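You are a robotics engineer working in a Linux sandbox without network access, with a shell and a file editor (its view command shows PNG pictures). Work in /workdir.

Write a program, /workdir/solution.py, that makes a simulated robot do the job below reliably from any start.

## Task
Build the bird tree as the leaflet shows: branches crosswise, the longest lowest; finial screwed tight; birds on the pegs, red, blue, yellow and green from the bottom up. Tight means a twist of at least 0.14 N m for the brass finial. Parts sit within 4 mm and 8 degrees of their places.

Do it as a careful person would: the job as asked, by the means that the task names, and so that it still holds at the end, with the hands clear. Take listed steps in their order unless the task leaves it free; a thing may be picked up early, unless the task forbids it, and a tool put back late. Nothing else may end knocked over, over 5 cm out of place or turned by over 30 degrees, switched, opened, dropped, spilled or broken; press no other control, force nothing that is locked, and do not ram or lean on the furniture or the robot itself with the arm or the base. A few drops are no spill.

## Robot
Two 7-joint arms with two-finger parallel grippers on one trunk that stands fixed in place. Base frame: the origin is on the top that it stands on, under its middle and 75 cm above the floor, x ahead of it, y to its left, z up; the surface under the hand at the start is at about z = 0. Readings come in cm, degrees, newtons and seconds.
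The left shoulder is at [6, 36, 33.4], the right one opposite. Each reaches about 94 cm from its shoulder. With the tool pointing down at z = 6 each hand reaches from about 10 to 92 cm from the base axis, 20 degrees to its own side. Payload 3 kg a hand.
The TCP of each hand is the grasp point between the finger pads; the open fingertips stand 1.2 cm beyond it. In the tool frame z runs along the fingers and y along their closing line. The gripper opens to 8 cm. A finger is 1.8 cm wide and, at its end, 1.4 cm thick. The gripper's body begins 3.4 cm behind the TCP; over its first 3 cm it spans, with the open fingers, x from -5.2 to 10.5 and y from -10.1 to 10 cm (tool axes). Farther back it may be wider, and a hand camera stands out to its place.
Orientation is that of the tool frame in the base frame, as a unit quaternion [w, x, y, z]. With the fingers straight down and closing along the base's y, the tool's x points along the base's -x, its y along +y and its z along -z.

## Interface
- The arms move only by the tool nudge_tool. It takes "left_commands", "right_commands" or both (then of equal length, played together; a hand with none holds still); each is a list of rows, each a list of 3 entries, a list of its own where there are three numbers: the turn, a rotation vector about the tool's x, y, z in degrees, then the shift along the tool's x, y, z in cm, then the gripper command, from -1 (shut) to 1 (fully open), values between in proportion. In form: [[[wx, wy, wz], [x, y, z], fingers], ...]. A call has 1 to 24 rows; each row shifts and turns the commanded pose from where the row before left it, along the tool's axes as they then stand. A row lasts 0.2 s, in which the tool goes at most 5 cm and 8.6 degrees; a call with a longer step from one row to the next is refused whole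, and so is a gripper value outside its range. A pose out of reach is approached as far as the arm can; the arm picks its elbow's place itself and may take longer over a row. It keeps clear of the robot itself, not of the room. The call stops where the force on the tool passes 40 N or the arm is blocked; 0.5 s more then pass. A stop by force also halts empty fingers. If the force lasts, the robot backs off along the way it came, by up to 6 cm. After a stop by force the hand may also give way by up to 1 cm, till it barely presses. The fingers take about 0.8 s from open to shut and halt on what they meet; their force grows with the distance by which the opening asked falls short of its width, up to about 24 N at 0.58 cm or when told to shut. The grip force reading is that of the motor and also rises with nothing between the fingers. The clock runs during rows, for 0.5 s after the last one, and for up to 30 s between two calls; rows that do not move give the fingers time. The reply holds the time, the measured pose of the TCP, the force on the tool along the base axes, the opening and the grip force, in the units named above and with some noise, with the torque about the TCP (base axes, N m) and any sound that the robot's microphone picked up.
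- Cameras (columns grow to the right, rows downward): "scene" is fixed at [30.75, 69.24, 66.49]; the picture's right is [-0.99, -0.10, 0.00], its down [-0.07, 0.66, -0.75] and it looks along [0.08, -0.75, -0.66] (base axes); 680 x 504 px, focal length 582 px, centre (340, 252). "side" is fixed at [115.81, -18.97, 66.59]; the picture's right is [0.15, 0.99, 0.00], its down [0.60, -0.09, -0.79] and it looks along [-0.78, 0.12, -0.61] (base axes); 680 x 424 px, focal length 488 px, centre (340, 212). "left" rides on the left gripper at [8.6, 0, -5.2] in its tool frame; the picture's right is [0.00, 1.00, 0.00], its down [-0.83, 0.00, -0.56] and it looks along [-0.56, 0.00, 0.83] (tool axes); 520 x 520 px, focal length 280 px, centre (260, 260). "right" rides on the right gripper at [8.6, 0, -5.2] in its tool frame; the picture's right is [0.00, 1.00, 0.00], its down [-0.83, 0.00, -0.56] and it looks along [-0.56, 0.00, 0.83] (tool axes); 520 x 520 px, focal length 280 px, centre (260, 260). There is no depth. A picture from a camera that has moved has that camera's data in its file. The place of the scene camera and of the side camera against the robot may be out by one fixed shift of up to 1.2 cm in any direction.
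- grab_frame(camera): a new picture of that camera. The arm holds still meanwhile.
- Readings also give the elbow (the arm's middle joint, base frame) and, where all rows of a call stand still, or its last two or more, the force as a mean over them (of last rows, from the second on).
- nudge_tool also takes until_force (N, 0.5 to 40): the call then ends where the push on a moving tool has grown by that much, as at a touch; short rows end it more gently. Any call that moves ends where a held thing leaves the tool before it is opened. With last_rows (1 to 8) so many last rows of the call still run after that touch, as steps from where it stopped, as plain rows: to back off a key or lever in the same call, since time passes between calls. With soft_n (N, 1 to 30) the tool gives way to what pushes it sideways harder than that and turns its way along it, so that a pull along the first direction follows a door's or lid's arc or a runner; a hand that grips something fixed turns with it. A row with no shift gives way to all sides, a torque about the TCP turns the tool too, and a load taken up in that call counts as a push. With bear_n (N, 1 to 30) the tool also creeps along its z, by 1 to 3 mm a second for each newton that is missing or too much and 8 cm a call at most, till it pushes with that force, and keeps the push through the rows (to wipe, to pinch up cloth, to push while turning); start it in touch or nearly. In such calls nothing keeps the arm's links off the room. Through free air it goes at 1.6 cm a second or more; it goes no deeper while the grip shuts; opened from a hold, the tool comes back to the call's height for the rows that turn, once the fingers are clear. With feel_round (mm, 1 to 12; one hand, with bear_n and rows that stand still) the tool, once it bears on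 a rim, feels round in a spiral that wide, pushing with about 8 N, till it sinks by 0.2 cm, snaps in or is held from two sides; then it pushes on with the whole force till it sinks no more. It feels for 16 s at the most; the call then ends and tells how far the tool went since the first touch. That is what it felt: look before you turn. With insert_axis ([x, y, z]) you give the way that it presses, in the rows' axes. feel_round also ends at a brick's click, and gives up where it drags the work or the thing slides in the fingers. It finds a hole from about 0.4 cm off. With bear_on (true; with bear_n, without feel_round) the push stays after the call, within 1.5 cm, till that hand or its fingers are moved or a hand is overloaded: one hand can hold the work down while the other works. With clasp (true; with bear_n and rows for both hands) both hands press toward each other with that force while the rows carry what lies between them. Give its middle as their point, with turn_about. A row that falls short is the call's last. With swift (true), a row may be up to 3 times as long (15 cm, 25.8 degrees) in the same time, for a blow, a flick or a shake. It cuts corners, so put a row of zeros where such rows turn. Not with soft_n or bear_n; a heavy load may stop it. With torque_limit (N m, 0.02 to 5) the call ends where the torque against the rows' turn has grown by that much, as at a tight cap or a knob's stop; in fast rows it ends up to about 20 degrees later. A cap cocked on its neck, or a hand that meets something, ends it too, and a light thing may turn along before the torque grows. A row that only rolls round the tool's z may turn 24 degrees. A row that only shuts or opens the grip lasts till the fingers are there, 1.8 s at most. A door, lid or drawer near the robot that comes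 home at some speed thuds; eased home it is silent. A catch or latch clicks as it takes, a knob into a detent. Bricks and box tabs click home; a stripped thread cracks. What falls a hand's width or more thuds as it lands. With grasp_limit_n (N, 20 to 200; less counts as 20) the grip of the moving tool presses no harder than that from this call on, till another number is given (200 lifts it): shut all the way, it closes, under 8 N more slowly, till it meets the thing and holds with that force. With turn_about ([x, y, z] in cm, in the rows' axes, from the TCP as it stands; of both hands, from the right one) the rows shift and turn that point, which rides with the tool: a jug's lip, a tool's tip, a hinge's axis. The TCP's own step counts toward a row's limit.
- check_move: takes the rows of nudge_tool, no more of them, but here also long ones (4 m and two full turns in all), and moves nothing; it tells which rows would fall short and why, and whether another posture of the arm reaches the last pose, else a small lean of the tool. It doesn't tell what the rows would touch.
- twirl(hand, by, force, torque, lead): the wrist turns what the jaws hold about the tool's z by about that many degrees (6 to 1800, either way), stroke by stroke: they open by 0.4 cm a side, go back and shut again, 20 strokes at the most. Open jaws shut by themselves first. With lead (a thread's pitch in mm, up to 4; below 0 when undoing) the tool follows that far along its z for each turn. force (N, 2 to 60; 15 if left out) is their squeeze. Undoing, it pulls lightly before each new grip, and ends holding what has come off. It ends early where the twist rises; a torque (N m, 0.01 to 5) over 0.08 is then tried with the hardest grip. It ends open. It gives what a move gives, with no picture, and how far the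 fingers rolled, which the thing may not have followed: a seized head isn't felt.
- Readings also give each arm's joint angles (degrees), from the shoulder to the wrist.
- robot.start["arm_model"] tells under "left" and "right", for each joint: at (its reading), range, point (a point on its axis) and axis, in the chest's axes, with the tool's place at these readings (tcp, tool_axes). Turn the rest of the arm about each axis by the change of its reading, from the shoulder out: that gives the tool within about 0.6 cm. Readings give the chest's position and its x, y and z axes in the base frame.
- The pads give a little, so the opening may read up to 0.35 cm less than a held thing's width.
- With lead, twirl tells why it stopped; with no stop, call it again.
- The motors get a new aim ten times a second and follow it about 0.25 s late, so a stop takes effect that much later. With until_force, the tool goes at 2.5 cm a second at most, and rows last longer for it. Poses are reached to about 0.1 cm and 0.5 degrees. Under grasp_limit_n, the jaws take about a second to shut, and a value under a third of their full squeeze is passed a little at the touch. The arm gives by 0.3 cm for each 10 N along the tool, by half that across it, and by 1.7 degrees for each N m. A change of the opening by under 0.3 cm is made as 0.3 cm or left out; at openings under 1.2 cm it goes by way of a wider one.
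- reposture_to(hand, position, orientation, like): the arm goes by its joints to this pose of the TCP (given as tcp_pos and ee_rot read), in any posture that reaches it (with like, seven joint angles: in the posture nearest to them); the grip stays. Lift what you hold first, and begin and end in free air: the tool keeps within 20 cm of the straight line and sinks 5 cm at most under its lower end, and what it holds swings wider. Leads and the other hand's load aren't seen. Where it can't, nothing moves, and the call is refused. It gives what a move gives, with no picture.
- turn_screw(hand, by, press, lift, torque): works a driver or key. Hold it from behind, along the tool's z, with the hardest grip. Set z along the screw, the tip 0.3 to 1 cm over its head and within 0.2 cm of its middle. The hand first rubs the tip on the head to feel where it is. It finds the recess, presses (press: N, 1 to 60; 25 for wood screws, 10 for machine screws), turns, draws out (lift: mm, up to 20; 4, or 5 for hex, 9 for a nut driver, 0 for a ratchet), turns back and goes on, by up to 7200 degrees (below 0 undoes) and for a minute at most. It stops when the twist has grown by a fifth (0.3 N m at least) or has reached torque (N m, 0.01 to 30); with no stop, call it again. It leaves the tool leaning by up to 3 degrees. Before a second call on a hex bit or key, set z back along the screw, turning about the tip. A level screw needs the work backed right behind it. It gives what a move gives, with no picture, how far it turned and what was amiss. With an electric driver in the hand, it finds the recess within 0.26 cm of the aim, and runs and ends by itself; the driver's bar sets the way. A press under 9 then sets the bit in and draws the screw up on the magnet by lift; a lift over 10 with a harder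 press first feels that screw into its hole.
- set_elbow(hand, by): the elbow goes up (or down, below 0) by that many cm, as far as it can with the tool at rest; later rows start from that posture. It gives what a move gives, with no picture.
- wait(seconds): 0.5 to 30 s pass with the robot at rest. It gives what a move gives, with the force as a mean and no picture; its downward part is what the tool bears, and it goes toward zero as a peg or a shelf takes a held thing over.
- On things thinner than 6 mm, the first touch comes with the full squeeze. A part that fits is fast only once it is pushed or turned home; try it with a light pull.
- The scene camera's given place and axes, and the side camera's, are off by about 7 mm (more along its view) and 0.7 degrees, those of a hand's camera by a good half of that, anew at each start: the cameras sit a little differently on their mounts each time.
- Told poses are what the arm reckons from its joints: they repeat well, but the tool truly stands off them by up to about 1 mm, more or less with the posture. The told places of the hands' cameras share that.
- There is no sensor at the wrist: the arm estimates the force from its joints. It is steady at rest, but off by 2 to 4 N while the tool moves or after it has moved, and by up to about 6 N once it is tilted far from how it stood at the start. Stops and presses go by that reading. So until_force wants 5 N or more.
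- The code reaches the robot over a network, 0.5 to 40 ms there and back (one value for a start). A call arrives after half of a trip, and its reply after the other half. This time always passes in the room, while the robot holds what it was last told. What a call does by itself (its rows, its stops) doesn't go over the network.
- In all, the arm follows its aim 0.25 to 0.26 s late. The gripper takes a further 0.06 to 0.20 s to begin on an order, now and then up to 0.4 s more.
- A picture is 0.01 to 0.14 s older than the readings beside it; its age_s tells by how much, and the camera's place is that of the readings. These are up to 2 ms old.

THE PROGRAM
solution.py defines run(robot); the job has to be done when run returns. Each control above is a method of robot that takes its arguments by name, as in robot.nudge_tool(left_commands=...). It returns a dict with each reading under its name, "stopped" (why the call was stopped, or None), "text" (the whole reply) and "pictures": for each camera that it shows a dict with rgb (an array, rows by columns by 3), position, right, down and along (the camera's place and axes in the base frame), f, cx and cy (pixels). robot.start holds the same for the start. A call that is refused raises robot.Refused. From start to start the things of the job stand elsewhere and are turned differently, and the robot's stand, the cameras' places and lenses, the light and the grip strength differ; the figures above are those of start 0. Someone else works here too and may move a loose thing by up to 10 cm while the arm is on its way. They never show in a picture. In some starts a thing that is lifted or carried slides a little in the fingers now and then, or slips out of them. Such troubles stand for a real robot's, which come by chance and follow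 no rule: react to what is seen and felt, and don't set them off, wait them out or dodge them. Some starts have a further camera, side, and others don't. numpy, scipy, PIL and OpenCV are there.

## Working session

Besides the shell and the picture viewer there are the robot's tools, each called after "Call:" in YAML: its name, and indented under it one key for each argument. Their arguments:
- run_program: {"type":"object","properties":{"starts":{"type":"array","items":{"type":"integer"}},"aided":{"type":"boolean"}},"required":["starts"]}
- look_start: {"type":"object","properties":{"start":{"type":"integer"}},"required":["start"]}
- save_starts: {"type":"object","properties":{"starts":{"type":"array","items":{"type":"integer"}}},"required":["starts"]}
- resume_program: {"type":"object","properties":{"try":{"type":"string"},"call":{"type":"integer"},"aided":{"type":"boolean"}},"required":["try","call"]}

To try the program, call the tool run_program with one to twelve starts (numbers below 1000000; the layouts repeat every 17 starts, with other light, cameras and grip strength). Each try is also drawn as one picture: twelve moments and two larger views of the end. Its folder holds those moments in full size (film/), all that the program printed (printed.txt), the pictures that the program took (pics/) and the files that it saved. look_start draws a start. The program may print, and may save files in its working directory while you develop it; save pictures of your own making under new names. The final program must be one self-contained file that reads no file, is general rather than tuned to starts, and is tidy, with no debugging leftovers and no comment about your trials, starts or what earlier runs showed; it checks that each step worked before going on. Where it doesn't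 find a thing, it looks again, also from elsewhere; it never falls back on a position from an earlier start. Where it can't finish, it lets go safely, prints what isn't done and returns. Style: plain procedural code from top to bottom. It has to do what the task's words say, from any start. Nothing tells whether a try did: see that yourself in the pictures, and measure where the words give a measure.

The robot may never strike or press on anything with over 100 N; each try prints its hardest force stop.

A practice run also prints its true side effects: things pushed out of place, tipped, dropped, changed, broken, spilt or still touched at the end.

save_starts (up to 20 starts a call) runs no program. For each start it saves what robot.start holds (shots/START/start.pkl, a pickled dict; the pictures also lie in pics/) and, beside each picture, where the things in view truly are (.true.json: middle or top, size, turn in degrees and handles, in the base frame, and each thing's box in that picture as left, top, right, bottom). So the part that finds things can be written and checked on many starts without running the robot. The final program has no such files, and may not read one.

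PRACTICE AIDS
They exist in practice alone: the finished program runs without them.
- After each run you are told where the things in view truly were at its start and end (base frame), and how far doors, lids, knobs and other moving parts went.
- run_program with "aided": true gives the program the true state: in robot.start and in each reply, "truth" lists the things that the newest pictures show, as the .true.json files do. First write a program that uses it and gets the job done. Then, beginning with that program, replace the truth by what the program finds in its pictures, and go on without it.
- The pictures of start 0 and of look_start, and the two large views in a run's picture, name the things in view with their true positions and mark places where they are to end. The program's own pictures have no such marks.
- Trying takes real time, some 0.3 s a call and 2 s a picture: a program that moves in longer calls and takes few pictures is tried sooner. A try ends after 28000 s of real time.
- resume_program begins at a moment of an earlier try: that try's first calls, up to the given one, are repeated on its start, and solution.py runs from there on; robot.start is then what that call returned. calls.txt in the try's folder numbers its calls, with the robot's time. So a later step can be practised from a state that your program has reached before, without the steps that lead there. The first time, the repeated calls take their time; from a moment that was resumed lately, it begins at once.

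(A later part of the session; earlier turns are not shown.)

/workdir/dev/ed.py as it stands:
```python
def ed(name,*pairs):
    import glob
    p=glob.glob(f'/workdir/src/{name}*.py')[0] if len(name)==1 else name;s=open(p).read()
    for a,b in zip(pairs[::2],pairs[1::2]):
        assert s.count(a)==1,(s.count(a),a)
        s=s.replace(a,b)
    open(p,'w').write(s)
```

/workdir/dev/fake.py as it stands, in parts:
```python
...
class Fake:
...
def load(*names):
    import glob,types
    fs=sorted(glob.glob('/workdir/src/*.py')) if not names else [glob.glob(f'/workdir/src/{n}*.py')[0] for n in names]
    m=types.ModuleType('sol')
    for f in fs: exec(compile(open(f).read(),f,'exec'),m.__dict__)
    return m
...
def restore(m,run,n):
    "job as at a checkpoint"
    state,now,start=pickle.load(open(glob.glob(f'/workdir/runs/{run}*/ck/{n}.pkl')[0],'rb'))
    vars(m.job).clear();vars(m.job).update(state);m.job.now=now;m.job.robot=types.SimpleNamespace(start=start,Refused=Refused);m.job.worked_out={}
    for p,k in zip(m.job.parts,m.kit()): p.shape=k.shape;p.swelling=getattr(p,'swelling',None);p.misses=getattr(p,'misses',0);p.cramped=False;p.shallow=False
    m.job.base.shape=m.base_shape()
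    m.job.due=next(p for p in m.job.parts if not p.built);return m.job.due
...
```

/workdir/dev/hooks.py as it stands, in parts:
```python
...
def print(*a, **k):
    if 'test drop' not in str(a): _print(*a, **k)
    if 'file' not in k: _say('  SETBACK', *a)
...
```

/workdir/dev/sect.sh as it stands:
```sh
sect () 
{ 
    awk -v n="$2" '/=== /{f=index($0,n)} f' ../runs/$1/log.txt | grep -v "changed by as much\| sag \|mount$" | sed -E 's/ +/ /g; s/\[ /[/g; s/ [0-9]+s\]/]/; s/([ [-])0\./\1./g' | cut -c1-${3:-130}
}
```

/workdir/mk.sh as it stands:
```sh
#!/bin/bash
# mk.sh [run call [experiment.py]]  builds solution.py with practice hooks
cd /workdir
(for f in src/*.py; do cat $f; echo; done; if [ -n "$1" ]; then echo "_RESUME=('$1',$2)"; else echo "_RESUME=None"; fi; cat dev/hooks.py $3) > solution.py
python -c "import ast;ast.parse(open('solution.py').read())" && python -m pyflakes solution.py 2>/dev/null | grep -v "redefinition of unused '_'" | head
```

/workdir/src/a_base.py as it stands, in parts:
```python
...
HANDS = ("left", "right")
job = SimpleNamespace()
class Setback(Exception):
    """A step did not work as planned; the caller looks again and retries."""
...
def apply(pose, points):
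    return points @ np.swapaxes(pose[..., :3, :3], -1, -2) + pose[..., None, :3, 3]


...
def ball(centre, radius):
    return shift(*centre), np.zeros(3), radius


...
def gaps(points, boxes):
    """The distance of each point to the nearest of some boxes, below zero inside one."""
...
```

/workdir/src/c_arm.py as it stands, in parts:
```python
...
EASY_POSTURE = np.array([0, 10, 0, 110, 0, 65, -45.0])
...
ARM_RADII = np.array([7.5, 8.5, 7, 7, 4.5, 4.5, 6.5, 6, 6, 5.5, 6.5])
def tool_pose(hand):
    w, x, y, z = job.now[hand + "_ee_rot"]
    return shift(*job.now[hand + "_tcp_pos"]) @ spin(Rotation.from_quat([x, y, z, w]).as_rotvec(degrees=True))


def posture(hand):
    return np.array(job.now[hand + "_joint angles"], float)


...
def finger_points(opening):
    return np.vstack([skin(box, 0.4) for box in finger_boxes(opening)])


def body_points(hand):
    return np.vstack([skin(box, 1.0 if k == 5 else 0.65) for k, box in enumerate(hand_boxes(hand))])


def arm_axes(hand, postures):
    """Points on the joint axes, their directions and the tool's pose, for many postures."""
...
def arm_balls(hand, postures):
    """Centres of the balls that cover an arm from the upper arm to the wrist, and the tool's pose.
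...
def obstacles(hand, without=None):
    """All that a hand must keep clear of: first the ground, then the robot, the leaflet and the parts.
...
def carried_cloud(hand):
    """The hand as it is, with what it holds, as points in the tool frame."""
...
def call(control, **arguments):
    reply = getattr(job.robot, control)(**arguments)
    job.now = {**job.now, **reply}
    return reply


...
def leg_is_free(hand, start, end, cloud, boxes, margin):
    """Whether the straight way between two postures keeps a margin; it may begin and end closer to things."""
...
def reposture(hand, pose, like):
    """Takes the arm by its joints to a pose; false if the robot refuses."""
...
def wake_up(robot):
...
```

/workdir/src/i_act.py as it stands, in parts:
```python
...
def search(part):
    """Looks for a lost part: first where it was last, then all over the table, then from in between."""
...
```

```bash
cd /workdir/dev; cat leaf.py; python leaf.py 040; cat > t_j1.py <<'E'
import pickle,glob,numpy as np
for d in sorted(glob.glob('/workdir/runs/040*')+glob.glob('/workdir/runs/035*')):
    q={'left':[],'right':[]}
    for f in glob.glob(d+'/fits/*.pkl'):
        D=pickle.load(open(f,'rb'))
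        for h in q: q[h].append(D['now'][h+'_joint angles'])
    L,R=np.array(q['left']),np.array(q['right'])
    print(d[-8:],'R j1',np.sort(R[:,0])[::-1][:8].round(),'n>55',(R[:,0]>55).sum(),'| L j1',L[:,0].max().round(),L[:,0].min().round(),'j5',np.abs(np.r_[L[:,4],R[:,4]]).max().round(),'j4',np.r_[L[:,3],R[:,3]].max().round(), 'leaf',(np.linalg.inv(D['site'])@D['leaflet'][0][0])[:3,3].round(1))
E
python t_j1.py
```

```text
"how far the leaflet moved in each film frame (px of the film picture)"
import cv2, numpy as np, glob, sys, pickle, json
for r in sorted(glob.glob(f'/workdir/runs/{sys.argv[1]}_*')):
    fs = sorted(glob.glob(r + '/film/[01]*.png'))
    g = [cv2.imread(f, 0) for f in fs]
    a = g[0]; mask = np.zeros_like(a)
    edges = cv2.morphologyEx(a, cv2.MORPH_BLACKHAT, np.ones((5, 5), np.uint8)); bright = cv2.blur(a, (21, 21))
    dens = cv2.blur(((edges > 25) & (bright > np.percentile(a, 65))).astype(np.float32), (61, 61))
    y, x = np.unravel_index(dens.argmax(), dens.shape); cv2.circle(mask, (int(x), int(y)), 45, 255, -1)
    p = cv2.goodFeaturesToTrack(a, 80, 0.02, 3, mask=mask); out = []
    for f, b in zip(fs[1:], g[1:]):
        q, st, err = cv2.calcOpticalFlowPyrLK(a, b, p, None, winSize=(13, 13), maxLevel=2)
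        ok = (st.ravel() > 0) & (err.ravel() < 14)
        out.append('%s:%.1f' % (f.split('_')[-1][:-5], np.linalg.norm(np.median((q - p)[ok, 0], 0))) if ok.sum() > 8 else '?')
    print(r.split('/')[-1], (int(x), int(y)), *out)
040_start110 (202, 74) ? 73:0.1 140:0.1 203:0.1 ? 353:0.0 488:0.0 740:0.1 914:0.1 1070:0.1 1225:0.0
040_start111 (213, 170) 38:0.1 63:0.0 136:0.0 182:0.0 255:0.0 317:0.0 446:0.0 623:0.0 878:0.0 1029:0.0 1201:0.0
040_start112 (218, 126) 43:0.1 ? 137:0.0 183:0.0 258:0.0 320:0.1 443:0.1 549:0.0 852:0.0 ? 1148:0.0
040_start113 (229, 142) ? 74:0.0 143:0.1 204:0.0 ? 391:0.1 ? ? ? 1174:0.1 1321:0.1
040_start114 (208, 219) 44:0.0 ? 157:0.0 217:0.0 ? 421:0.0 583:0.0 842:0.0 991:0.0 1157:0.0 1308:0.0
040_start115 (230, 132) 44:0.1 110:0.0 ? ? 288:0.0 401:0.1 551:0.1 847:0.1 989:0.0 1156:0.0 1313:0.0
040_start116 (233, 183) ? 76:0.0 128:0.1 180:0.1 ? ? ? 788:0.1 924:0.1 1081:0.1 1255:0.1
040_start117 (260, 136) ? ? 136:0.1 195:0.0 246:0.0 347:0.0 435:0.1 ? 922:0.1 1022:0.1 1194:0.0
040_start118 (385, 123) ? 103:0.0 ? ? 258:0.9 ? 499:0.8 ? 914:0.9 ? 1246:0.9
040_start119 (410, 124) ? ? ? ? ? 346:0.0 481:0.1 ? ? ? ?
040_start120 (307, 69) ? ? 128:0.2 180:0.0 249:0.1 309:0.5 433:0.1 ? 884:0.1 983:0.0 1098:0.0
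040_start121 (418, 135) ? 111:0.1 142:0.1 ? ? 396:0.0 ? 863:0.0 ? 1181:0.0 1372:0.0
_start85 R j1 [67. 67. 65. 63. 62. 61. 59. 59.] n>55 12 | L j1 66.0 -10.0 j5 114.0 j4 166.0 leaf [-27.5  -2.7  12.1]
_start86 R j1 [96. 90. 59. 56. 53. 53. 51. 50.] n>55 4 | L j1 54.0 -10.0 j5 138.0 j4 160.0 leaf [-26.7  -8.   12.1]
_start87 R j1 [62. 59. 58. 53. 51. 49. 48. 48.] n>55 3 | L j1 53.0 -10.0 j5 111.0 j4 163.0 leaf [-26.2  -3.9  12.1]
_start88 R j1 [66. 62. 58. 56. 51. 51. 50. 50.] n>55 4 | L j1 58.0 -23.0 j5 135.0 j4 160.0 leaf [-26.4  -4.3  12.1]
_start89 R j1 [68. 65. 65. 62. 52. 52. 47. 47.] n>55 4 | L j1 61.0 -10.0 j5 135.0 j4 164.0 leaf [-25.7  -0.   12.1]
_start91 R j1 [59. 56. 47. 44. 42. 41. 40. 40.] n>55 2 | L j1 54.0 -22.0 j5 136.0 j4 156.0 leaf [-25.5  -1.3  12.1]
_start93 R j1 [67. 66. 63. 63. 50. 50. 46. 46.] n>55 4 | L j1 55.0 -22.0 j5 136.0 j4 156.0 leaf [-25.4  -2.2  12.1]
_start94 R j1 [51. 51. 47. 43. 40. 35. 35. 35.] n>55 0 | L j1 -10.0 -10.0 j5 61.0 j4 156.0 leaf [-26.2  -0.7  12.1]
_start95 R j1 [63. 62. 61. 60. 59. 58. 53. 53.] n>55 6 | L j1 60.0 -10.0 j5 100.0 j4 160.0 leaf [-27.5  -7.2  12.1]
_start96 R j1 [53. 52. 50. 49. 49. 49. 46. 46.] n>55 0 | L j1 60.0 -10.0 j5 135.0 j4 161.0 leaf [-26.5   0.1  12.1]
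_start98 R j1 [67. 67. 67. 67. 66. 63. 61. 59.] n>55 15 | L j1 64.0 -10.0 j5 113.0 j4 168.0 leaf [-27.    0.4  12.1]
_start99 R j1 [60. 56. 53. 49. 46. 45. 44. 43.] n>55 2 | L j1 71.0 -11.0 j5 102.0 j4 157.0 leaf [-27.   -2.   12.1]
start110 R j1 [67. 65. 64. 63. 51. 51. 47. 40.] n>55 4 | L j1 56.0 -47.0 j5 154.0 j4 163.0 leaf [-25.4  -2.2  12.1]
start111 R j1 [67. 67. 63. 56. 50. 50. 50. 49.] n>55 4 | L j1 60.0 -10.0 j5 114.0 j4 160.0 leaf [-26.2  -1.   12.1]
start112 R j1 [63. 62. 61. 59. 59. 57. 50. 50.] n>55 6 | L j1 59.0 -24.0 j5 134.0 j4 160.0 leaf [-26.7  -7.2  12.1]
start113 R j1 [53. 52. 50. 48. 48. 48. 46. 46.] n>55 0 | L j1 71.0 -10.0 j5 136.0 j4 162.0 leaf [-25.7  -0.1  12.1]
start114 R j1 [69. 65. 60. 55. 54. 53. 53. 51.] n>55 4 | L j1 53.0 -23.0 j5 135.0 j4 160.0 leaf [-25.9  -8.1  12.1]
start115 R j1 [67. 67. 64. 62. 61. 61. 60. 59.] n>55 12 | L j1 67.0 -10.0 j5 113.0 j4 168.0 leaf [-26.5   0.3  12.1]
start116 R j1 [60. 56. 53. 49. 46. 45. 44. 43.] n>55 2 | L j1 62.0 -10.0 j5 103.0 j4 158.0 leaf [-27.   -2.   12.1]
start117 R j1 [68. 64. 54. 52. 52. 51. 51. 50.] n>55 2 | L j1 53.0 -23.0 j5 135.0 j4 161.0 leaf [-26.7  -1.9  12.1]
start118 R j1 [73. 68. 68. 59. 59. 57. 55. 55.] n>55 8 | L j1 53.0 -10.0 j5 76.0 j4 160.0 leaf [-27.4 -11.5  12.1]
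start119 R j1 [67. 67. 64. 63. 60. 59. 59. 59.] n>55 15 | L j1 67.0 -10.0 j5 114.0 j4 169.0 leaf [-26.7  -2.7  12.1]
start120 R j1 [55. 55. 53. 52. 52. 52. 50. 50.] n>55 1 | L j1 62.0 -10.0 j5 139.0 j4 160.0 leaf [-26.7  -8.   12.1]
start121 R j1 [63. 60. 60. 60. 58. 57. 57. 51.] n>55 7 | L j1 54.0 -23.0 j5 136.0 j4 163.0 leaf [-26.2  -3.9  12.1]
```

```bash
cd /workdir/dev; cat > t_ref.py <<'E'
from fake import *
import re
m=load();np.set_printoptions(precision=0,suppress=True,linewidth=200)
m.wake_up(Fake(0));J=m.job
rows=[]
for f in sorted(glob.glob('/workdir/runs/0[2-4]*/log.txt')):
    seen=set()
    for l in open(f):
        if 'REFUSED reposture' in l:
            g=re.search(r'(left|right) \[(.*)\] from \[(.*)\]',l)
            if not g: continue
            b,a=(np.array(x.split(),float) for x in g.groups()[1:])
            if tuple(a) in seen and '110' in f and len(seen)>1 and np.random.rand()<.75: continue
            seen.add(tuple(a));rows.append((f.split('/')[-2],g.group(1),a,b,l.split('reposture_to')[1][:22]))
for r,h,a,b,why in rows:
    Q=np.linspace(a,b,25);C,T=m.arm_balls(h,Q)
    line=np.linspace(T[0,:3,3],T[-1,:3,3],25);off=np.linalg.norm(T[:,:3,3]-line,axis=1).max();sink=line[:,2].min()-T[:,2,3].min()
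    P=m.apply(T,np.vstack([m.body_points(h),m.finger_points(8)]))
    own=(np.linalg.norm(P[:,:,None]-C[:,None,:7],axis=3).min(1)-m.ARM_RADII[:7]).min(1)
    fx=min(m.gaps(P,J.fixed).min(),(m.gaps(C,J.fixed)-m.ARM_RADII).min())
    print(r,h[0],a,b,f'off {off:.0f} sink {sink:.0f} own {own.min():.1f} ({own[0]:.1f} {own[-1]:.1f}) fixed {fx:.1f}',why[:14])
E
OMP_NUM_THREADS=1 python t_ref.py; python - <<'E'
import pickle,glob,numpy as np
q=[]
for f in glob.glob('/workdir/runs/040*/fits/*.pkl')+glob.glob('/workdir/runs/035*/fits/*.pkl'):
    D=pickle.load(open(f,'rb'))
    for h in ('left','right'):
        if D['now'][h+'_joint angles'][5]<35: q.append((f.split('/')[3][-3:],f.split('/')[-1][:-4],h[0],[round(x) for x in D['now'][h+'_joint angles']]))
print(len(q))
for x in sorted(q,key=lambda x:x[3][5])[:25]: print(x)
E
```

```text
020_start58 l [-78. -24. 132. 158.  -2.   3.  87.] [-26.  -6.  63. 157. -79.  20.  34.] off 3 sink 0 own -0.6 (-0.6 2.0) fixed 4.9  it found no w
020_start68 r [ 38.   4.   8.  98.  -5. 115.  -0.] [ 72.  27.   5.  94. -40. 107. -37.] off 2 sink 0 own 0.6 (0.6 1.8) fixed 0.0  it found no w
020_start68 r [ 56.  16.   6.  96. -23. 111. -19.] [ 72.  27.   5.  94. -40. 107. -37.] off 0 sink 0 own 0.9 (0.9 1.8) fixed 0.0  it found no w
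020_start81 r [ 37.   4.   9.  98.  -5. 116.   0.] [ 72.  27.   5.  94. -40. 107. -37.] off 2 sink 0 own 0.6 (0.6 1.8) fixed 0.0  it found no w
020_start81 r [ 54.  16.   8.  96. -23. 111. -18.] [ 72.  27.   5.  94. -40. 107. -37.] off 1 sink 0 own 0.9 (0.9 1.8) fixed 0.0  it found no w
020_start81 r [ 37.   4.   9.  98.  -5. 116.   0.] [ 72.  27.   5.  94. -40. 107. -37.] off 2 sink 0 own 0.6 (0.6 1.8) fixed 0.0  it found no w
020_start81 r [ 54.  16.   8.  96. -23. 112. -18.] [ 72.  27.   5.  94. -40. 107. -37.] off 1 sink 0 own 0.9 (0.9 1.8) fixed 0.0  it found no w
023_start69 l [   7.   47.    9.   92.   -6.   50. -161.] [17. 44. 16. 85. 74. 79. 53.] off 4 sink 0 own 0.6 (1.4 1.8) fixed 12.4  it found no w
035_start86 l [   8.   47.    9.   92.   -6.   50. -161.] [17. 44. 16. 85. 74. 80. 53.] off 4 sink 0 own 0.6 (1.4 1.8) fixed 12.4  it found no w
035_start95 r [ -18.   42.    5.   98.    5.   51. -105.] [ 54.  31.  -6.  77. -73. 126.  22.] off 8 sink 0 own 0.6 (0.8 1.6) fixed 12.4  it found no w
035_start96 l [  15.   66.   10.   56.    0.   79. -156.] [21. 39. 13. 86. 64. 72. 60.] off 2 sink 0 own 0.6 (1.7 1.5) fixed 12.2  it found no w
039_start103 l [   7.   47.    9.   92.   -6.   51. -161.] [17. 44. 16. 85. 74. 79. 54.] off 4 sink 0 own 0.6 (1.4 1.8) fixed 12.4  it found no w
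040_start110 l [ -35.   34.   59.  153. -144.   26.  -79.] [   7.  -13.   25.  147. -145.  -17.  -52.] off 5 sink 0 own 1.0 (1.0 2.1) fixed 8.4  it found no w
040_start110 l [   5.  -14.   26.  148. -142.  -17.  -56.] [ 31.  21.  10. 122.  51.  20.  81.] off 13 sink 0 own -0.1 (2.0 -0.1) fixed 10.0  it found no w
040_start110 l [   5.  -14.   26.  148. -142.  -17.  -56.] [ 18.   4.  18. 135. -45.   1.  12.] off 5 sink 0 own 0.6 (2.0 1.0) fixed 10.0  it found no w
040_start110 l [   5.  -14.   26.  148. -142.  -17.  -56.] [ 31.  21.  10. 122.  51.  20.  81.] off 13 sink 0 own -0.1 (2.0 -0.1) fixed 10.0  it found no w
040_start110 l [   5.  -14.   26.  148. -142.  -17.  -56.] [ 18.   4.  18. 135. -45.   1.  12.] off 5 sink 0 own 0.6 (2.0 1.0) fixed 10.0  it found no w
040_start110 l [   5.  -14.   26.  148. -142.  -17.  -56.] [ 24.  27.  13. 127.  79.  15.  47.] off 16 sink 0 own 0.6 (2.0 2.0) fixed 10.0  it found no w
040_start110 l [   5.  -14.   26.  148. -142.  -17.  -56.] [ 11.  -5.  22. 133. -98.   7. -57.] off 2 sink 0 own 2.0 (2.0 2.0) fixed 10.0  it found no w
040_start110 l [   5.  -14.   26.  148. -142.  -17.  -56.] [ 25.  27.  10. 125.  35.  23.  61.] off 13 sink 0 own 0.6 (2.0 1.5) fixed 10.0  it found no w
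040_start110 l [   5.  -14.   26.  148. -142.  -17.  -56.] [ 21.   6.  12. 139. -94.  -3. -94.] off 2 sink 0 own 0.6 (2.0 0.6) fixed 10.0  it found no w
040_start110 l [   5.  -14.   26.  148. -142.  -17.  -56.] [ 15.   7.  19. 138. -32.  -1.  -4.] off 6 sink 0 own 0.6 (2.0 0.6) fixed 9.9  it found no w
040_start110 l [   5.  -14.   26.  148. -142.  -17.  -56.] [ 11.  -5.  22. 133. -98.   7. -57.] off 2 sink 0 own 2.0 (2.0 2.0) fixed 10.0  it found no w
040_start110 l [   5.  -14.   26.  148. -142.  -17.  -56.] [ 18.   0.  14. 146. -96.  12. -51.] off 3 sink 0 own 2.0 (2.0 2.1) fixed 9.1  it found no w
040_start119 l [22. 47. 15. 95. 49. 32. 60.] [ -68.   25.   84.  149. -139.    2.  -95.] off 10 sink 0 own 0.6 (1.5 0.6) fixed 9.8  it found no w
040_start119 l [-23.  36.  49. 122. -45.  17. -17.] [ -68.   25.   84.  149. -139.    2.  -95.] off 4 sink 0 own 0.6 (0.8 0.6) fixed 9.8  it found no w
040_start119 l [-23.  36.  49. 122. -45.  17. -17.] [ -68.   26.   84.  149. -138.    2.  -97.] off 4 sink 0 own 0.6 (0.8 0.6) fixed 9.9  it found no w
040_start119 l [-44.  29.  65. 136. -90.   8. -58.] [ -68.   26.   84.  149. -138.    2.  -97.] off 1 sink 0 own 0.6 (2.0 0.6) fixed 9.9  it found no w
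040_start120 l [   7.   46.   10.   93.   -7.   49. -161.] [17. 45. 16. 85. 74. 79. 53.] off 4 sink 0 own 0.6 (1.4 1.8) fixed 12.4  it found no w
426
('116', '0608_hand', 'l', [15, 29, 16, 144, -8, -16, -14])
('t99', '0593_hand', 'l', [14, 29, 18, 144, -7, -16, -16])
('116', '0603_refit', 'l', [-10, 24, 34, 147, -18, -9, -13])
('t99', '0588_refit', 'l', [-11, 24, 34, 147, -17, -9, -14])
('120', '0400_hand', 'r', [-78, 25, 68, 142, -138, 1, -81])
('120', '0400_mate', 'r', [-78, 25, 68, 142, -138, 1, -81])
('117', '0509_mate', 'l', [-23, 22, 68, 132, -135, 4, -70])
('117', '0509_seat', 'l', [-23, 22, 68, 132, -135, 4, -70])
('112', '0474_mate', 'l', [-24, 22, 69, 132, -134, 4, -71])
('112', '0474_seat', 'l', [-24, 22, 69, 132, -134, 4, -71])
('110', '0477_seat', 'l', [-23, 21, 68, 132, -136, 4, -70])
('110', '0477_mate', 'l', [-23, 21, 68, 132, -136, 4, -70])
('114', '0626_mate', 'l', [-23, 22, 68, 132, -135, 4, -71])
('114', '0626_seat', 'l', [-23, 22, 68, 132, -135, 4, -71])
('121', '0560_seat', 'l', [-23, 21, 68, 132, -135, 4, -70])
('121', '0560_mate', 'l', [-23, 21, 68, 132, -135, 4, -70])
('t88', '0569_mate', 'l', [-23, 21, 68, 132, -135, 4, -70])
('t88', '0569_seat', 'l', [-23, 21, 68, 132, -135, 4, -70])
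('t93', '0481_seat', 'l', [-22, 21, 67, 131, -135, 4, -70])
('t93', '0481_mate', 'l', [-22, 21, 67, 131, -135, 4, -70])
('t91', '0453_mate', 'l', [-22, 21, 67, 132, -134, 4, -71])
('t91', '0453_seat', 'l', [-22, 21, 67, 132, -134, 4, -71])
('118', '0398_refit', 'r', [54, 48, -21, 98, -57, 6, -78])
('t86', '0414_hand', 'r', [90, 34, -35, 129, 137, 6, 74])
('t86', '0409_refit', 'r', [96, 26, -42, 136, 138, 6, 70])
```

```bash
cd /workdir/dev; . ./sect.sh; sect 040_start110 "first red bird" 200 | tail -22; sect 040_start119 "second red bird" 200;  cat > x_trap.py <<'E'

import pickle
np.set_printoptions(precision=0, suppress=True, linewidth=200)
def run(robot):
    start = pickle.load(open('/workdir/shots/8/start.pkl', 'rb'))
    class R:
        Refused = robot.Refused
        def __getattr__(s, n): return getattr(robot, n)
    r = R(); r.start = start; wake_up(r); call('wait', seconds=0.5)
    job.aim = {h: tool_pose(h) for h in HANDS}
    def go(q):
        q = np.array(q, float)
        try: return reposture('left', arm_axes('left', q[None])[2][0], q)
        except Setback as e: return 'stopped'
    q0 = posture('left'); print(q0, job.now['left_tcp_pos'], tool_pose('left')[:3, 2] * 10)
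    for k, d in ((5, 15), (5, 40), (5, 75), (4, 20), (4, 45), (4, -15), (6, 40), (6, -40), (3, -20), (0, 20), (1, 10)):
        q = q0.copy(); q[k] += d; ok = go(q); got = posture('left')
        print('j', k + 1, d, ok, got if ok else '', 'back', ok and go(q0), posture('left'))
    print('rest', go(job.rest['left']))
E
cd ..; (cat src/a_base.py src/b_shapes.py src/c_arm.py dev/x_trap.py) > solution.py; sed -n '369,376p' runs/040_start110/calls.txt
```

```text
[372] put_down
[372] REFUSED reposture_to it found no way there; nothing moved left [12. 21. 3. 132. 15. 56. 1.] from [5. -14. 26. 148. -142. -17. -56.]
[372] REFUSED reposture_to it found no way there; nothing moved left [8. 4. 14. 140. -64. 19. -27.] from [5. -14. 26. 148. -142. -17. -56.]
[372] SETBACK first red bird: the left arm refused a move
[372] seat None
[372] put_down
[372] REFUSED reposture_to it found no way there; nothing moved left [13. 10. 9. 153. -117. 20. -46.] from [5. -14. 26. 148. -142. -17. -56.]
[376] feel (-9.3 37.6 3.8 h-0 t-30 r-7) short .00 off [-.03 .01 .02] F [.5, -2.4, -.5] w3.33
[378] put_down done None 
[378] grasp right w2.8 g0.3 (-9.1 38.2 3.0 h-60 t-30 r0) [13s]
[385] refit first red bird q0.77/0.77 moved [-.08 .04 . ] rot 0 
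[385] grasp right w2.8 g0.3 (-9.2 38.2 3.0 h-60 t-30 r0) [1s]
[387] feel (-9.2 38.2 3.0 h-60 t-30 r0) short .00 off [-.01 .02 .05] F [-.8, 5.7, 3.1] w4.58
[390] in hand q0.73 w2.57 d[-.01 . -.03] r[-.31 .12 .09] 
[390] seat (0.1 10.5 10.0 h-150 t-30 r-0) drop .0
[394] in hand q0.72 w2.57 d[-. .01 . ] r[-.21 .1 -.28] 
[394] mate q0.57 d[-.02 -.01 -.05] r[.07 .53 -2.26] 
[394] seat (0.5 10.5 10.1 h-150 t-29 r-0) drop .0
[398] feel (0.5 10.5 10.1 h-150 t-29 r-0) short .00 off [. .08 .09] F [-.7, 2.5, .3] w2.57
[399] in hand q0.67 w2.57 d[.01 . -. ] r[-.06 .14 -.11] 
[405] mate q0.66 d[. .03 .09] r[-.18 -.99 .18] 
[405] seated True q0.64 d[.02 -.02 -.05] r[.21 .76 . ] 
[374] === second red bird [-8.51 13.47 1.2 ] lean 0 real 1942
[374] grasp left w2.8 g0.3 (-8.5 13.4 3.0 h125 t-7 r0) [11s]
[381] refit second red bird q0.78/0.78 moved [.09 .06 . ] rot 0 
[381] grasp left w2.8 g0.3 (-8.4 13.4 3.0 h125 t-7 r0) [4s]
[383] feel (-8.4 13.4 3.0 h125 t-7 r0) short .00 off [.02 -.04 -.03] F [1.2, .5, -.7] w4.56
[386] in hand q0.58 w2.57 d[-.01 .03 -.03] r[-.04 -.35 -1.87] 
[386] seat None
[386] put_down
[391] feel (10.5 -18.1 3.0 h103 t-8 r-0) short .00 off [.03 .01 .02] F [1.8, .1, -.4] w2.57
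[393] put_down done None 
[393] grasp left w3.5 g2.6 (10.4 -17.6 3.4 h-150 t-38 r-7) [8s]
[398] refit second red bird q0.68/0.68 moved [-.04 .01 -. ] rot 2 
[398] grasp left w3.5 g2.6 (10.4 -17.5 3.4 h-152 t-38 r-7) [1s]
[400] feel (10.4 -17.5 3.4 h-152 t-38 r-7) short .00 off [-. .03 .02] F [2.7, 1.5, -.5] w5.26
[403] in hand q0.68 w3.31 d[-.02 -.03 -.04] r[-.5 .12 -.87] 
[403] seat (-.1 10.5 10.5 h-105 t-37 r-7) drop .0
[403] REFUSED reposture_to it found no way there; nothing moved left [-68. 25. 84. 149. -139. 2. -95.] from [22. 47. 15. 95. 49. 32. 60.]
[404] REFUSED reposture_to it found no way there; nothing moved left [-68. 25. 84. 149. -139. 2. -95.] from [-23. 36. 49. 122. -45. 17. -17.]
[404] SETBACK second red bird: the left arm refused a move
[404] seat (-.1 10.5 10.5 h-105 t-37 r-7) drop .0
[404] REFUSED reposture_to it found no way there; nothing moved left [-68. 26. 84. 149. -138. 2. -97.] from [-23. 36. 49. 122. -45. 17. -17.]
[405] REFUSED reposture_to it found no way there; nothing moved left [-68. 26. 84. 149. -138. 2. -97.] from [-44. 29. 65. 136. -90. 8. -58.]
[405] SETBACK second red bird: the left arm refused a move
[405] seat None
[405] put_down
[408] feel (10.6 -17.5 3.4 h180 t-37 r-8) short .00 off [-. -.02 -.02] F [2.6, -.2, -.9] w3.31
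[410] put_down done None 
[410] grasp right w2.8 g0.3 (10.7 -18.2 2.9 h143 t-22 r0) [2s]
[416] refit second red bird q0.75/0.75 moved [-.04 -.07 -. ] rot 0 
[416] grasp right w2.8 g0.3 (10.6 -18.2 2.9 h143 t-22 r0) [1s]
[418] feel (10.6 -18.2 2.9 h143 t-22 r0) short .00 off [-.01 .09 .05] F [1.3, -.8, -.3] w4.52
[421] in hand q0.70 w2.54 d[-.03 -.03 -.04] r[-1.03 -.33 .88] 
[421] seat (0.5 10.5 10.1 h-141 t-23 r0) drop .0
[427] in hand q0.72 w2.54 d[. .01 -. ] r[-.25 .2 .21] 
[427] mate q0.70 d[-. -.05 -.09] r[-.38 -.82 -.01] 
[427] seat (0.4 10.4 10.2 h-141 t-22 r1) drop .0
[431] feel (0.4 10.4 10.2 h-141 t-22 r1) short .00 off [.03 .03 .05] F [-.2, .8, -1.1] w2.54
[432] in hand q0.71 w2.54 d[.01 -. . ] r[.06 .51 -.23] 
[439] mate q0.70 d[-.04 . -.08] r[.53 1.41 -.04] 
[439] seated True q0.67 d[-.02 -.08 .08] r[-.05 -1.21 .91] 
369 734.0 s nudge_tool
370 734.0 s grab_frame
371 738.3 s reposture_to
372 739.7 s reposture_to
373 785.0 s reposture_to
374 786.1 s reposture_to
375 787.1 s nudge_tool
376 789.2 s nudge_tool
```

Call:
resume_program:
  try: "040_start110"
  call: 372

```text
start 110: the program ran to its end; ended at 771 s after 24 calls; force stops 0; side effects: tree bird red1 is still touched; picture: runs/042_start110/film.png
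truly, at the start (base frame, cm): square tree stem middle [41.7, -44.0, 2.5], turned -102.0 degrees; wooden spacer middle [65.2, -5.1, 2.8], turned -163.0 degrees; perching bird middle [67.4, -11.1, 1.9], turned 37.0 degrees; perching bird middle [36.5, 9.1, 1.9], turned 129.0 degrees; perching bird middle [52.3, 24.7, 3.1], turned -172.0 degrees; wooden spacer middle [65.8, 0.8, 2.8], turned -80.0 degrees; long branch middle [52.3, -41.5, 2.2], turned 90.0 degrees; perching bird middle [59.7, -1.7, 3.1], turned -102.0 degrees; longest branch middle [47.0, -47.0, 2.2], turned 90.0 degrees; wooden spacer middle [61.9, 15.0, 2.8], turned -156.0 degrees; perching bird middle [43.7, 3.3, 3.1], turned 41.0 degrees; perching bird middle [63.0, 22.2, 3.1], turned 112.0 degrees; perching bird middle [43.6, 9.6, 3.1], turned 79.0 degrees; wooden spacer middle [56.4, 18.7, 2.8], turned 86.0 degrees; shortest branch middle [65.8, -28.1, 2.2], turned 145.0 degrees; perching bird middle [57.1, 9.5, 3.1], turned -69.0 degrees
truly, at the end (base frame, cm): square tree stem middle [52.5, -16.9, 11.8], turned -91.0 degrees; wooden spacer middle [52.5, -16.9, 14.0], turned -168.0 degrees; perching bird middle [67.4, -11.1, 1.9], turned 37.0 degrees; perching bird middle [35.1, 10.0, 22.5], turned 129.0 degrees; perching bird middle [52.3, 24.7, 3.1], turned -172.0 degrees; wooden spacer middle [52.5, -16.9, 18.1], turned -112.0 degrees; long branch middle [52.6, -16.9, 12.3], turned 178.0 degrees; perching bird middle [59.7, -1.7, 3.1], turned -102.0 degrees; longest branch middle [52.5, -17.0, 8.1], turned -92.0 degrees; wooden spacer middle [52.4, -16.9, 9.8], turned -94.0 degrees; perching bird middle [43.7, 3.3, 3.1], turned 41.0 degrees; perching bird middle [63.0, 22.2, 3.1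], turned 112.0 degrees; perching bird middle [43.6, 9.6, 3.1], turned 79.0 degrees; wooden spacer middle [52.5, -17.0, 5.6], turned 13.0 degrees; shortest branch middle [52.6, -16.8, 20.7], turned 178.0 degrees; perching bird middle [57.1, 9.5, 3.1], turned -69.0 degrees
[   4.  -14.   26.  148. -141.  -17.  -57.] [34.91, 10.28, 23.11] [ 4. -3. -9.]
j 6 15 True [   3.  -14.   27.  149. -139.   -2.  -60.] back True [   3.  -14.   27.  148. -139.  -17.  -59.]
j 6 40 True [   5.  -14.   26.  148. -141.   23.  -57.] back True [   2.  -14.   27.  149. -137.  -17.  -62.]
j 6 75 True [   3.  -14.   28.  148. -141.   58.  -57.] back True [   3.  -14.   28.  148. -141.  -17.  -56.]
j 5 20 True [   4.  -14.   26.  148. -121.  -17.  -58.] back True [   3.  -14.   27.  148. -140.  -17.  -58.]
j 5 45 True [  7. -14.  24. 149. -96. -16. -58.] back True [   4.  -14.   26.  148. -143.  -17.  -55.]
j 5 -15 True [   1.  -14.   28.  149. -153.  -17.  -61.] back True [   4.  -14.   26.  148. -142.  -17.  -55.]
j 7 40 True [   3.  -14.   27.  149. -140.  -17.  -19.] back True [   7.  -13.   24.  148. -143.  -17.  -54.]
j 7 -40 True [   5.  -14.   26.  148. -141.  -17.  -96.] back True [   3.  -14.   27.  149. -138.  -17.  -60.]
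j 4 -20 True [   1.  -14.   29.  129. -136.  -18.  -62.] back True [   2.  -14.   28.  149. -137.  -17.  -62.]
j 1 20 True [  22.  -14.   27.  149. -138.  -17.  -60.] back True [   6.  -14.   24.  148. -142.  -16.  -56.]
j 2 10 True [   6.   -4.   24.  148. -141.  -17.  -57.] back True [   6.  -14.   25.  148. -143.  -16.  -55.]
rest False
```

```bash
cd /workdir/dev; cat > t_bulge.py <<'E'
from fake import *
m=load();np.set_printoptions(precision=2,suppress=True,linewidth=200)
for run in sorted(glob.glob('/workdir/runs/040*'))+['/workdir/runs/035_start86','/workdir/runs/035_start95']:
    run=run.split('/')[-1];restore(m,run,min(int(f.split('/')[-1][:-4]) for f in glob.glob(f'/workdir/runs/{run}/ck/*')));J=m.job
    Q=np.array([[j,30,0,100,0,70,-45.] for j in (40,50,60,66,73,90)])
    p,a,_=m.arm_axes('right',Q);b=p[:,1]-7*a[:,1]-(0,0,6)
    pl,al,_=m.arm_axes('left',Q);bl=pl[:,1]+7*al[:,1]-(0,0,6)
    print(run,m.gaps(b,J.leaflet),m.gaps(bl,J.leaflet).min().round(1))
E
OMP_NUM_THREADS=1 python t_bulge.py
```

```text
040_start110 [8.21 7.36 6.69 6.37 6.07 5.75] 34.4
040_start111 [7.4  6.44 5.72 5.42 5.15 4.86] 33.0
040_start112 [7.55 6.69 5.98 5.64 5.33 4.94] 39.5
040_start113 [7.96 6.92 6.06 5.69 5.42 5.14] 32.1
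040_start114 [7.38 6.57 5.92 5.62 5.35 5.07] 40.1
040_start115 [13.64 12.45 11.27 10.6   9.85  8.27] 43.9
040_start116 [6.55 5.71 5.07 4.77 4.51 4.22] 34.0
040_start117 [6.84 5.99 5.34 5.04 4.77 4.49] 33.9
040_start118 [5.56 4.82 4.26 4.01 3.8  3.62] 43.0
040_start119 [13.24 12.05 10.89 10.24  9.51  8.01] 45.2
040_start120 [7.1  6.27 5.61 5.29 5.   4.67] 40.2
040_start121 [7.19 6.38 5.72 5.42 5.14 4.85] 35.9
035_start86 [7.1  6.26 5.59 5.27 4.98 4.65] 40.2
035_start95 [6.9  6.05 5.36 5.02 4.72 4.33] 39.5
```

```bash
cd /workdir/dev; PYTHONPATH=. python - <<'E'
from ed import ed
ed('c','''    """Postures that reach the goals, from given ones on, and their ease: 1 is ample, below 0 is out of reach."""
''','''    """Postures that reach the goals, from given ones on, and their ease: 1 is ample, below 0 is out of reach.

    Ease runs out at full stretch, at a joint's end, as the wrist folds back, and as the shoulder nears the leaflet.
    """
''',
'''    agility = np.linalg.svd(jacobian, compute_uv=False)[:, -1]
    leeway = np.minimum(postures - low, high - postures).min(1)
    return postures, np.where(norm(error, axis=1) < 0.004, np.minimum((agility - 0.08) / 0.08, (leeway - 2) / 10), -1)
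''','''    bulge = points[:, 1] + (7 if hand == "left" else -7) * axes[:, 1] - (0, 0, 6)
    ease = np.min([(np.linalg.svd(jacobian, compute_uv=False)[:, -1] - 0.08) / 0.08,
                   (np.minimum(postures - low, high - postures).min(1) - 2) / 10,
                   (135 - np.abs(postures[:, 4]) + 2 * postures[:, 5]) / 30, gaps(bulge, job.leaflet) - 4], 0)
    return postures, np.where(norm(error, axis=1) < 0.004, ease, -1)
''',
'''def travel(hand, goal, end):
    """Takes the arm through free air to a pose, which it reaches in a given posture; a refused leg is halved."""
''','''def go_part_way(hand, stop):
    """Where the robot refuses a leg to a posture: goes half of it, or else straightens the wrist, or goes a little."""
    start, cloud, boxes = posture(hand), carried_cloud(hand), obstacles(hand)
    straightened = np.where(np.arange(7) == 5, EASY_POSTURE, start)
    vias = [(start + stop) / 2, start + (stop - start) / 5]
    if all(leg_is_free(hand, *leg, cloud, boxes, 0.9) for leg in ((start, straightened), (straightened, stop))):
        vias.insert(1, straightened)
    return any(reposture(hand, arm_axes(hand, via[None])[2][0], via) for via in vias if np.abs(via - start).max() > 10)


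def travel(hand, goal, end):
    """Takes the arm through free air to a pose, which it reaches in a given posture."""
''',
'''        if not reposture(hand, pose, stop):
            halfway = (posture(hand) + stop) / 2
            if not (reposture(hand, arm_axes(hand, halfway[None])[2][0], halfway) and reposture(hand, pose, stop)):
                raise Setback("the %s arm refused a move" % hand)
''','''        refusals = 0
        while not reposture(hand, pose, stop):
            refusals += 1
            if refusals > 4 or not go_part_way(hand, stop):
                raise Setback("the %s arm refused a move" % hand)
''',
'''    job.robot, job.now = robot, dict(robot.start)
''','''    job.robot, job.now = robot, dict(robot.start)
    job.parts, job.leaflet, job.unseen, job.failed, job.moving, job.tried = [], [], [], [], None, None
''',
'''ball((6, side, 33), 12)]
    job.parts, job.leaflet, job.unseen, job.failed, job.moving, job.tried = [], [], [], [], None, None
''','''ball((6, side, 33), 12)]
''')
E
cat x_one.py; cd ..; ./mk.sh 040_start110 372 dev/x_one.py; ls runs/040_start110/ck
```

```text
def experiment():
    part = next(p for p in job.parts if not p.built)
    install(part)
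    print('installed', part.name)
119.pkl
131.pkl
148.pkl
159.pkl
176.pkl
186.pkl
203.pkl
213.pkl
232.pkl
242.pkl
258.pkl
268.pkl
284.pkl
294.pkl
311.pkl
322.pkl
338.pkl
358.pkl
370.pkl
372.pkl
390.pkl
405.pkl
416.pkl
432.pkl
447.pkl
458.pkl
477.pkl
488.pkl
506.pkl
522.pkl
533.pkl
550.pkl
560.pkl
578.pkl
59.pkl
590.pkl
607.pkl
617.pkl
633.pkl
70.pkl
87.pkl
99.pkl
```

Call:
resume_program:
  try: "040_start110"
  call: 372

```text
start 110: the program ran to its end; ended at 765 s after 20 calls; force stops 0; side effects: none; picture: runs/043_start110/film.png
truly, at the start (base frame, cm): square tree stem middle [41.7, -44.0, 2.5], turned -102.0 degrees; wooden spacer middle [65.2, -5.1, 2.8], turned -163.0 degrees; perching bird middle [67.4, -11.1, 1.9], turned 37.0 degrees; perching bird middle [36.5, 9.1, 1.9], turned 129.0 degrees; perching bird middle [52.3, 24.7, 3.1], turned -172.0 degrees; wooden spacer middle [65.8, 0.8, 2.8], turned -80.0 degrees; long branch middle [52.3, -41.5, 2.2], turned 90.0 degrees; perching bird middle [59.7, -1.7, 3.1], turned -102.0 degrees; longest branch middle [47.0, -47.0, 2.2], turned 90.0 degrees; wooden spacer middle [61.9, 15.0, 2.8], turned -156.0 degrees; perching bird middle [43.7, 3.3, 3.1], turned 41.0 degrees; perching bird middle [63.0, 22.2, 3.1], turned 112.0 degrees; perching bird middle [43.6, 9.6, 3.1], turned 79.0 degrees; wooden spacer middle [56.4, 18.7, 2.8], turned 86.0 degrees; shortest branch middle [65.8, -28.1, 2.2], turned 145.0 degrees; perching bird middle [57.1, 9.5, 3.1], turned -69.0 degrees
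truly, at the end (base frame, cm): wooden spacer middle [52.5, -16.8, 14.0], turned -168.0 degrees; perching bird middle [67.4, -11.1, 1.9], turned 37.0 degrees; perching bird middle [52.3, -6.6, 9.9], turned 90.0 degrees; perching bird middle [52.3, 24.7, 3.1], turned -172.0 degrees; wooden spacer middle [52.6, -16.7, 18.2], turned -112.0 degrees; long branch middle [52.6, -16.9, 12.3], turned 178.0 degrees; perching bird middle [59.7, -1.7, 3.1], turned -102.0 degrees; longest branch middle [52.5, -16.9, 8.1], turned -91.0 degrees; wooden spacer middle [52.4, -16.9, 9.8], turned -94.0 degrees; perching bird middle [43.7, 3.3, 3.1], turned 41.0 degrees; perching bird middle [63.0, 22.2, 3.1], turned 112.0 degrees; perching bird middle [43.6, 9.6, 3.1], turned 79.0 degrees; wooden spacer middle [52.5, -17.0, 5.6], turned 13.0 degrees; shortest branch middle [52.6, -16.7, 20.7], turned 178.0 degrees; perching bird middle [57.1, 9.5, 3.1], turned -69.0 degrees; short branch middle [52.6, -16.8, 16.5], turned 88.0 degrees
installed first red bird
```

```bash
cd /workdir/dev; cut -c1-200 ../runs/043_start110/log.txt | head -40; (OMP_NUM_THREADS=1 python tp.py -q 0 1 2 3 4 5 6 7 8 > tpA.txt 2>&1 &) ; (OMP_NUM_THREADS=1 python tp.py -q 9 10 11 12 13 14 15 16 > tpB.txt 2>&1 &)
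```

```text
[372 740s] === first red bird [-15.66  26.39   0.  ] lean 0 real 2
[372 740s]   mount
[372 740s]   seat (-0.5 10.7 10.7 h-90 t-30 r-7) drop 0.0
[372 740s]    REFUSED reposture_to it found no way there; nothing moved left [ 31.  21.  10. 122.  51.  20.  81.] from [   5.  -14.   26.  148. -142.  -17.  -56.]
[372 740s]    REFUSED reposture_to it found no way there; nothing moved left [ 18.   4.  18. 135. -45.   1.  12.] from [   5.  -14.   26.  148. -142.  -17.  -56.]
[373 740s]    REFUSED reposture_to it found no way there; nothing moved left [ 31.  21.  10. 122.  51.  20.  81.] from [   4.  -14.   26.  148. -142.   65.  -56.]
[378 749s]   in hand q0.76 w3.33 d[ 0.02  0.   -0.  ] r[-0.08  0.42  0.36] 
[378 749s]   mate q0.70 d[ 0.02  0.02 -0.02] r[-0.16  0.66 -2.06] 
[378 749s]   seat (-0.1 10.7 10.8 h-90 t-29 r-7) drop 0.0
[382 756s]   feel (-0.1 10.7 10.8 h-90 t-29 r-7) short 0.00 off [-0.04 -0.02  0.02] F [-1.3, -1.0, -1.8] w3.33
[383 756s]   in hand q0.76 w3.33 d[ 0.01  0.01 -0.  ] r[-0.31  0.25  0.11] 
[383 756s]   sag 0.04
[389 765s]   mate q0.65 d[0.03 0.11 0.13] r[-0.25 -1.23  0.06] 
[389 765s]   seated True q0.59 d[-0.05 -0.13 -0.13] r[ 0.26 -1.04  1.07] 
[389 765s]   SETBACK installed first red bird
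[389 765s] END real 45 cpu 3 MB 129 ['second red bird', 'first blue bird', 'second blue bird', 'first yellow bird', 'second yellow bird', 'first green bird', 'second green bird']
```

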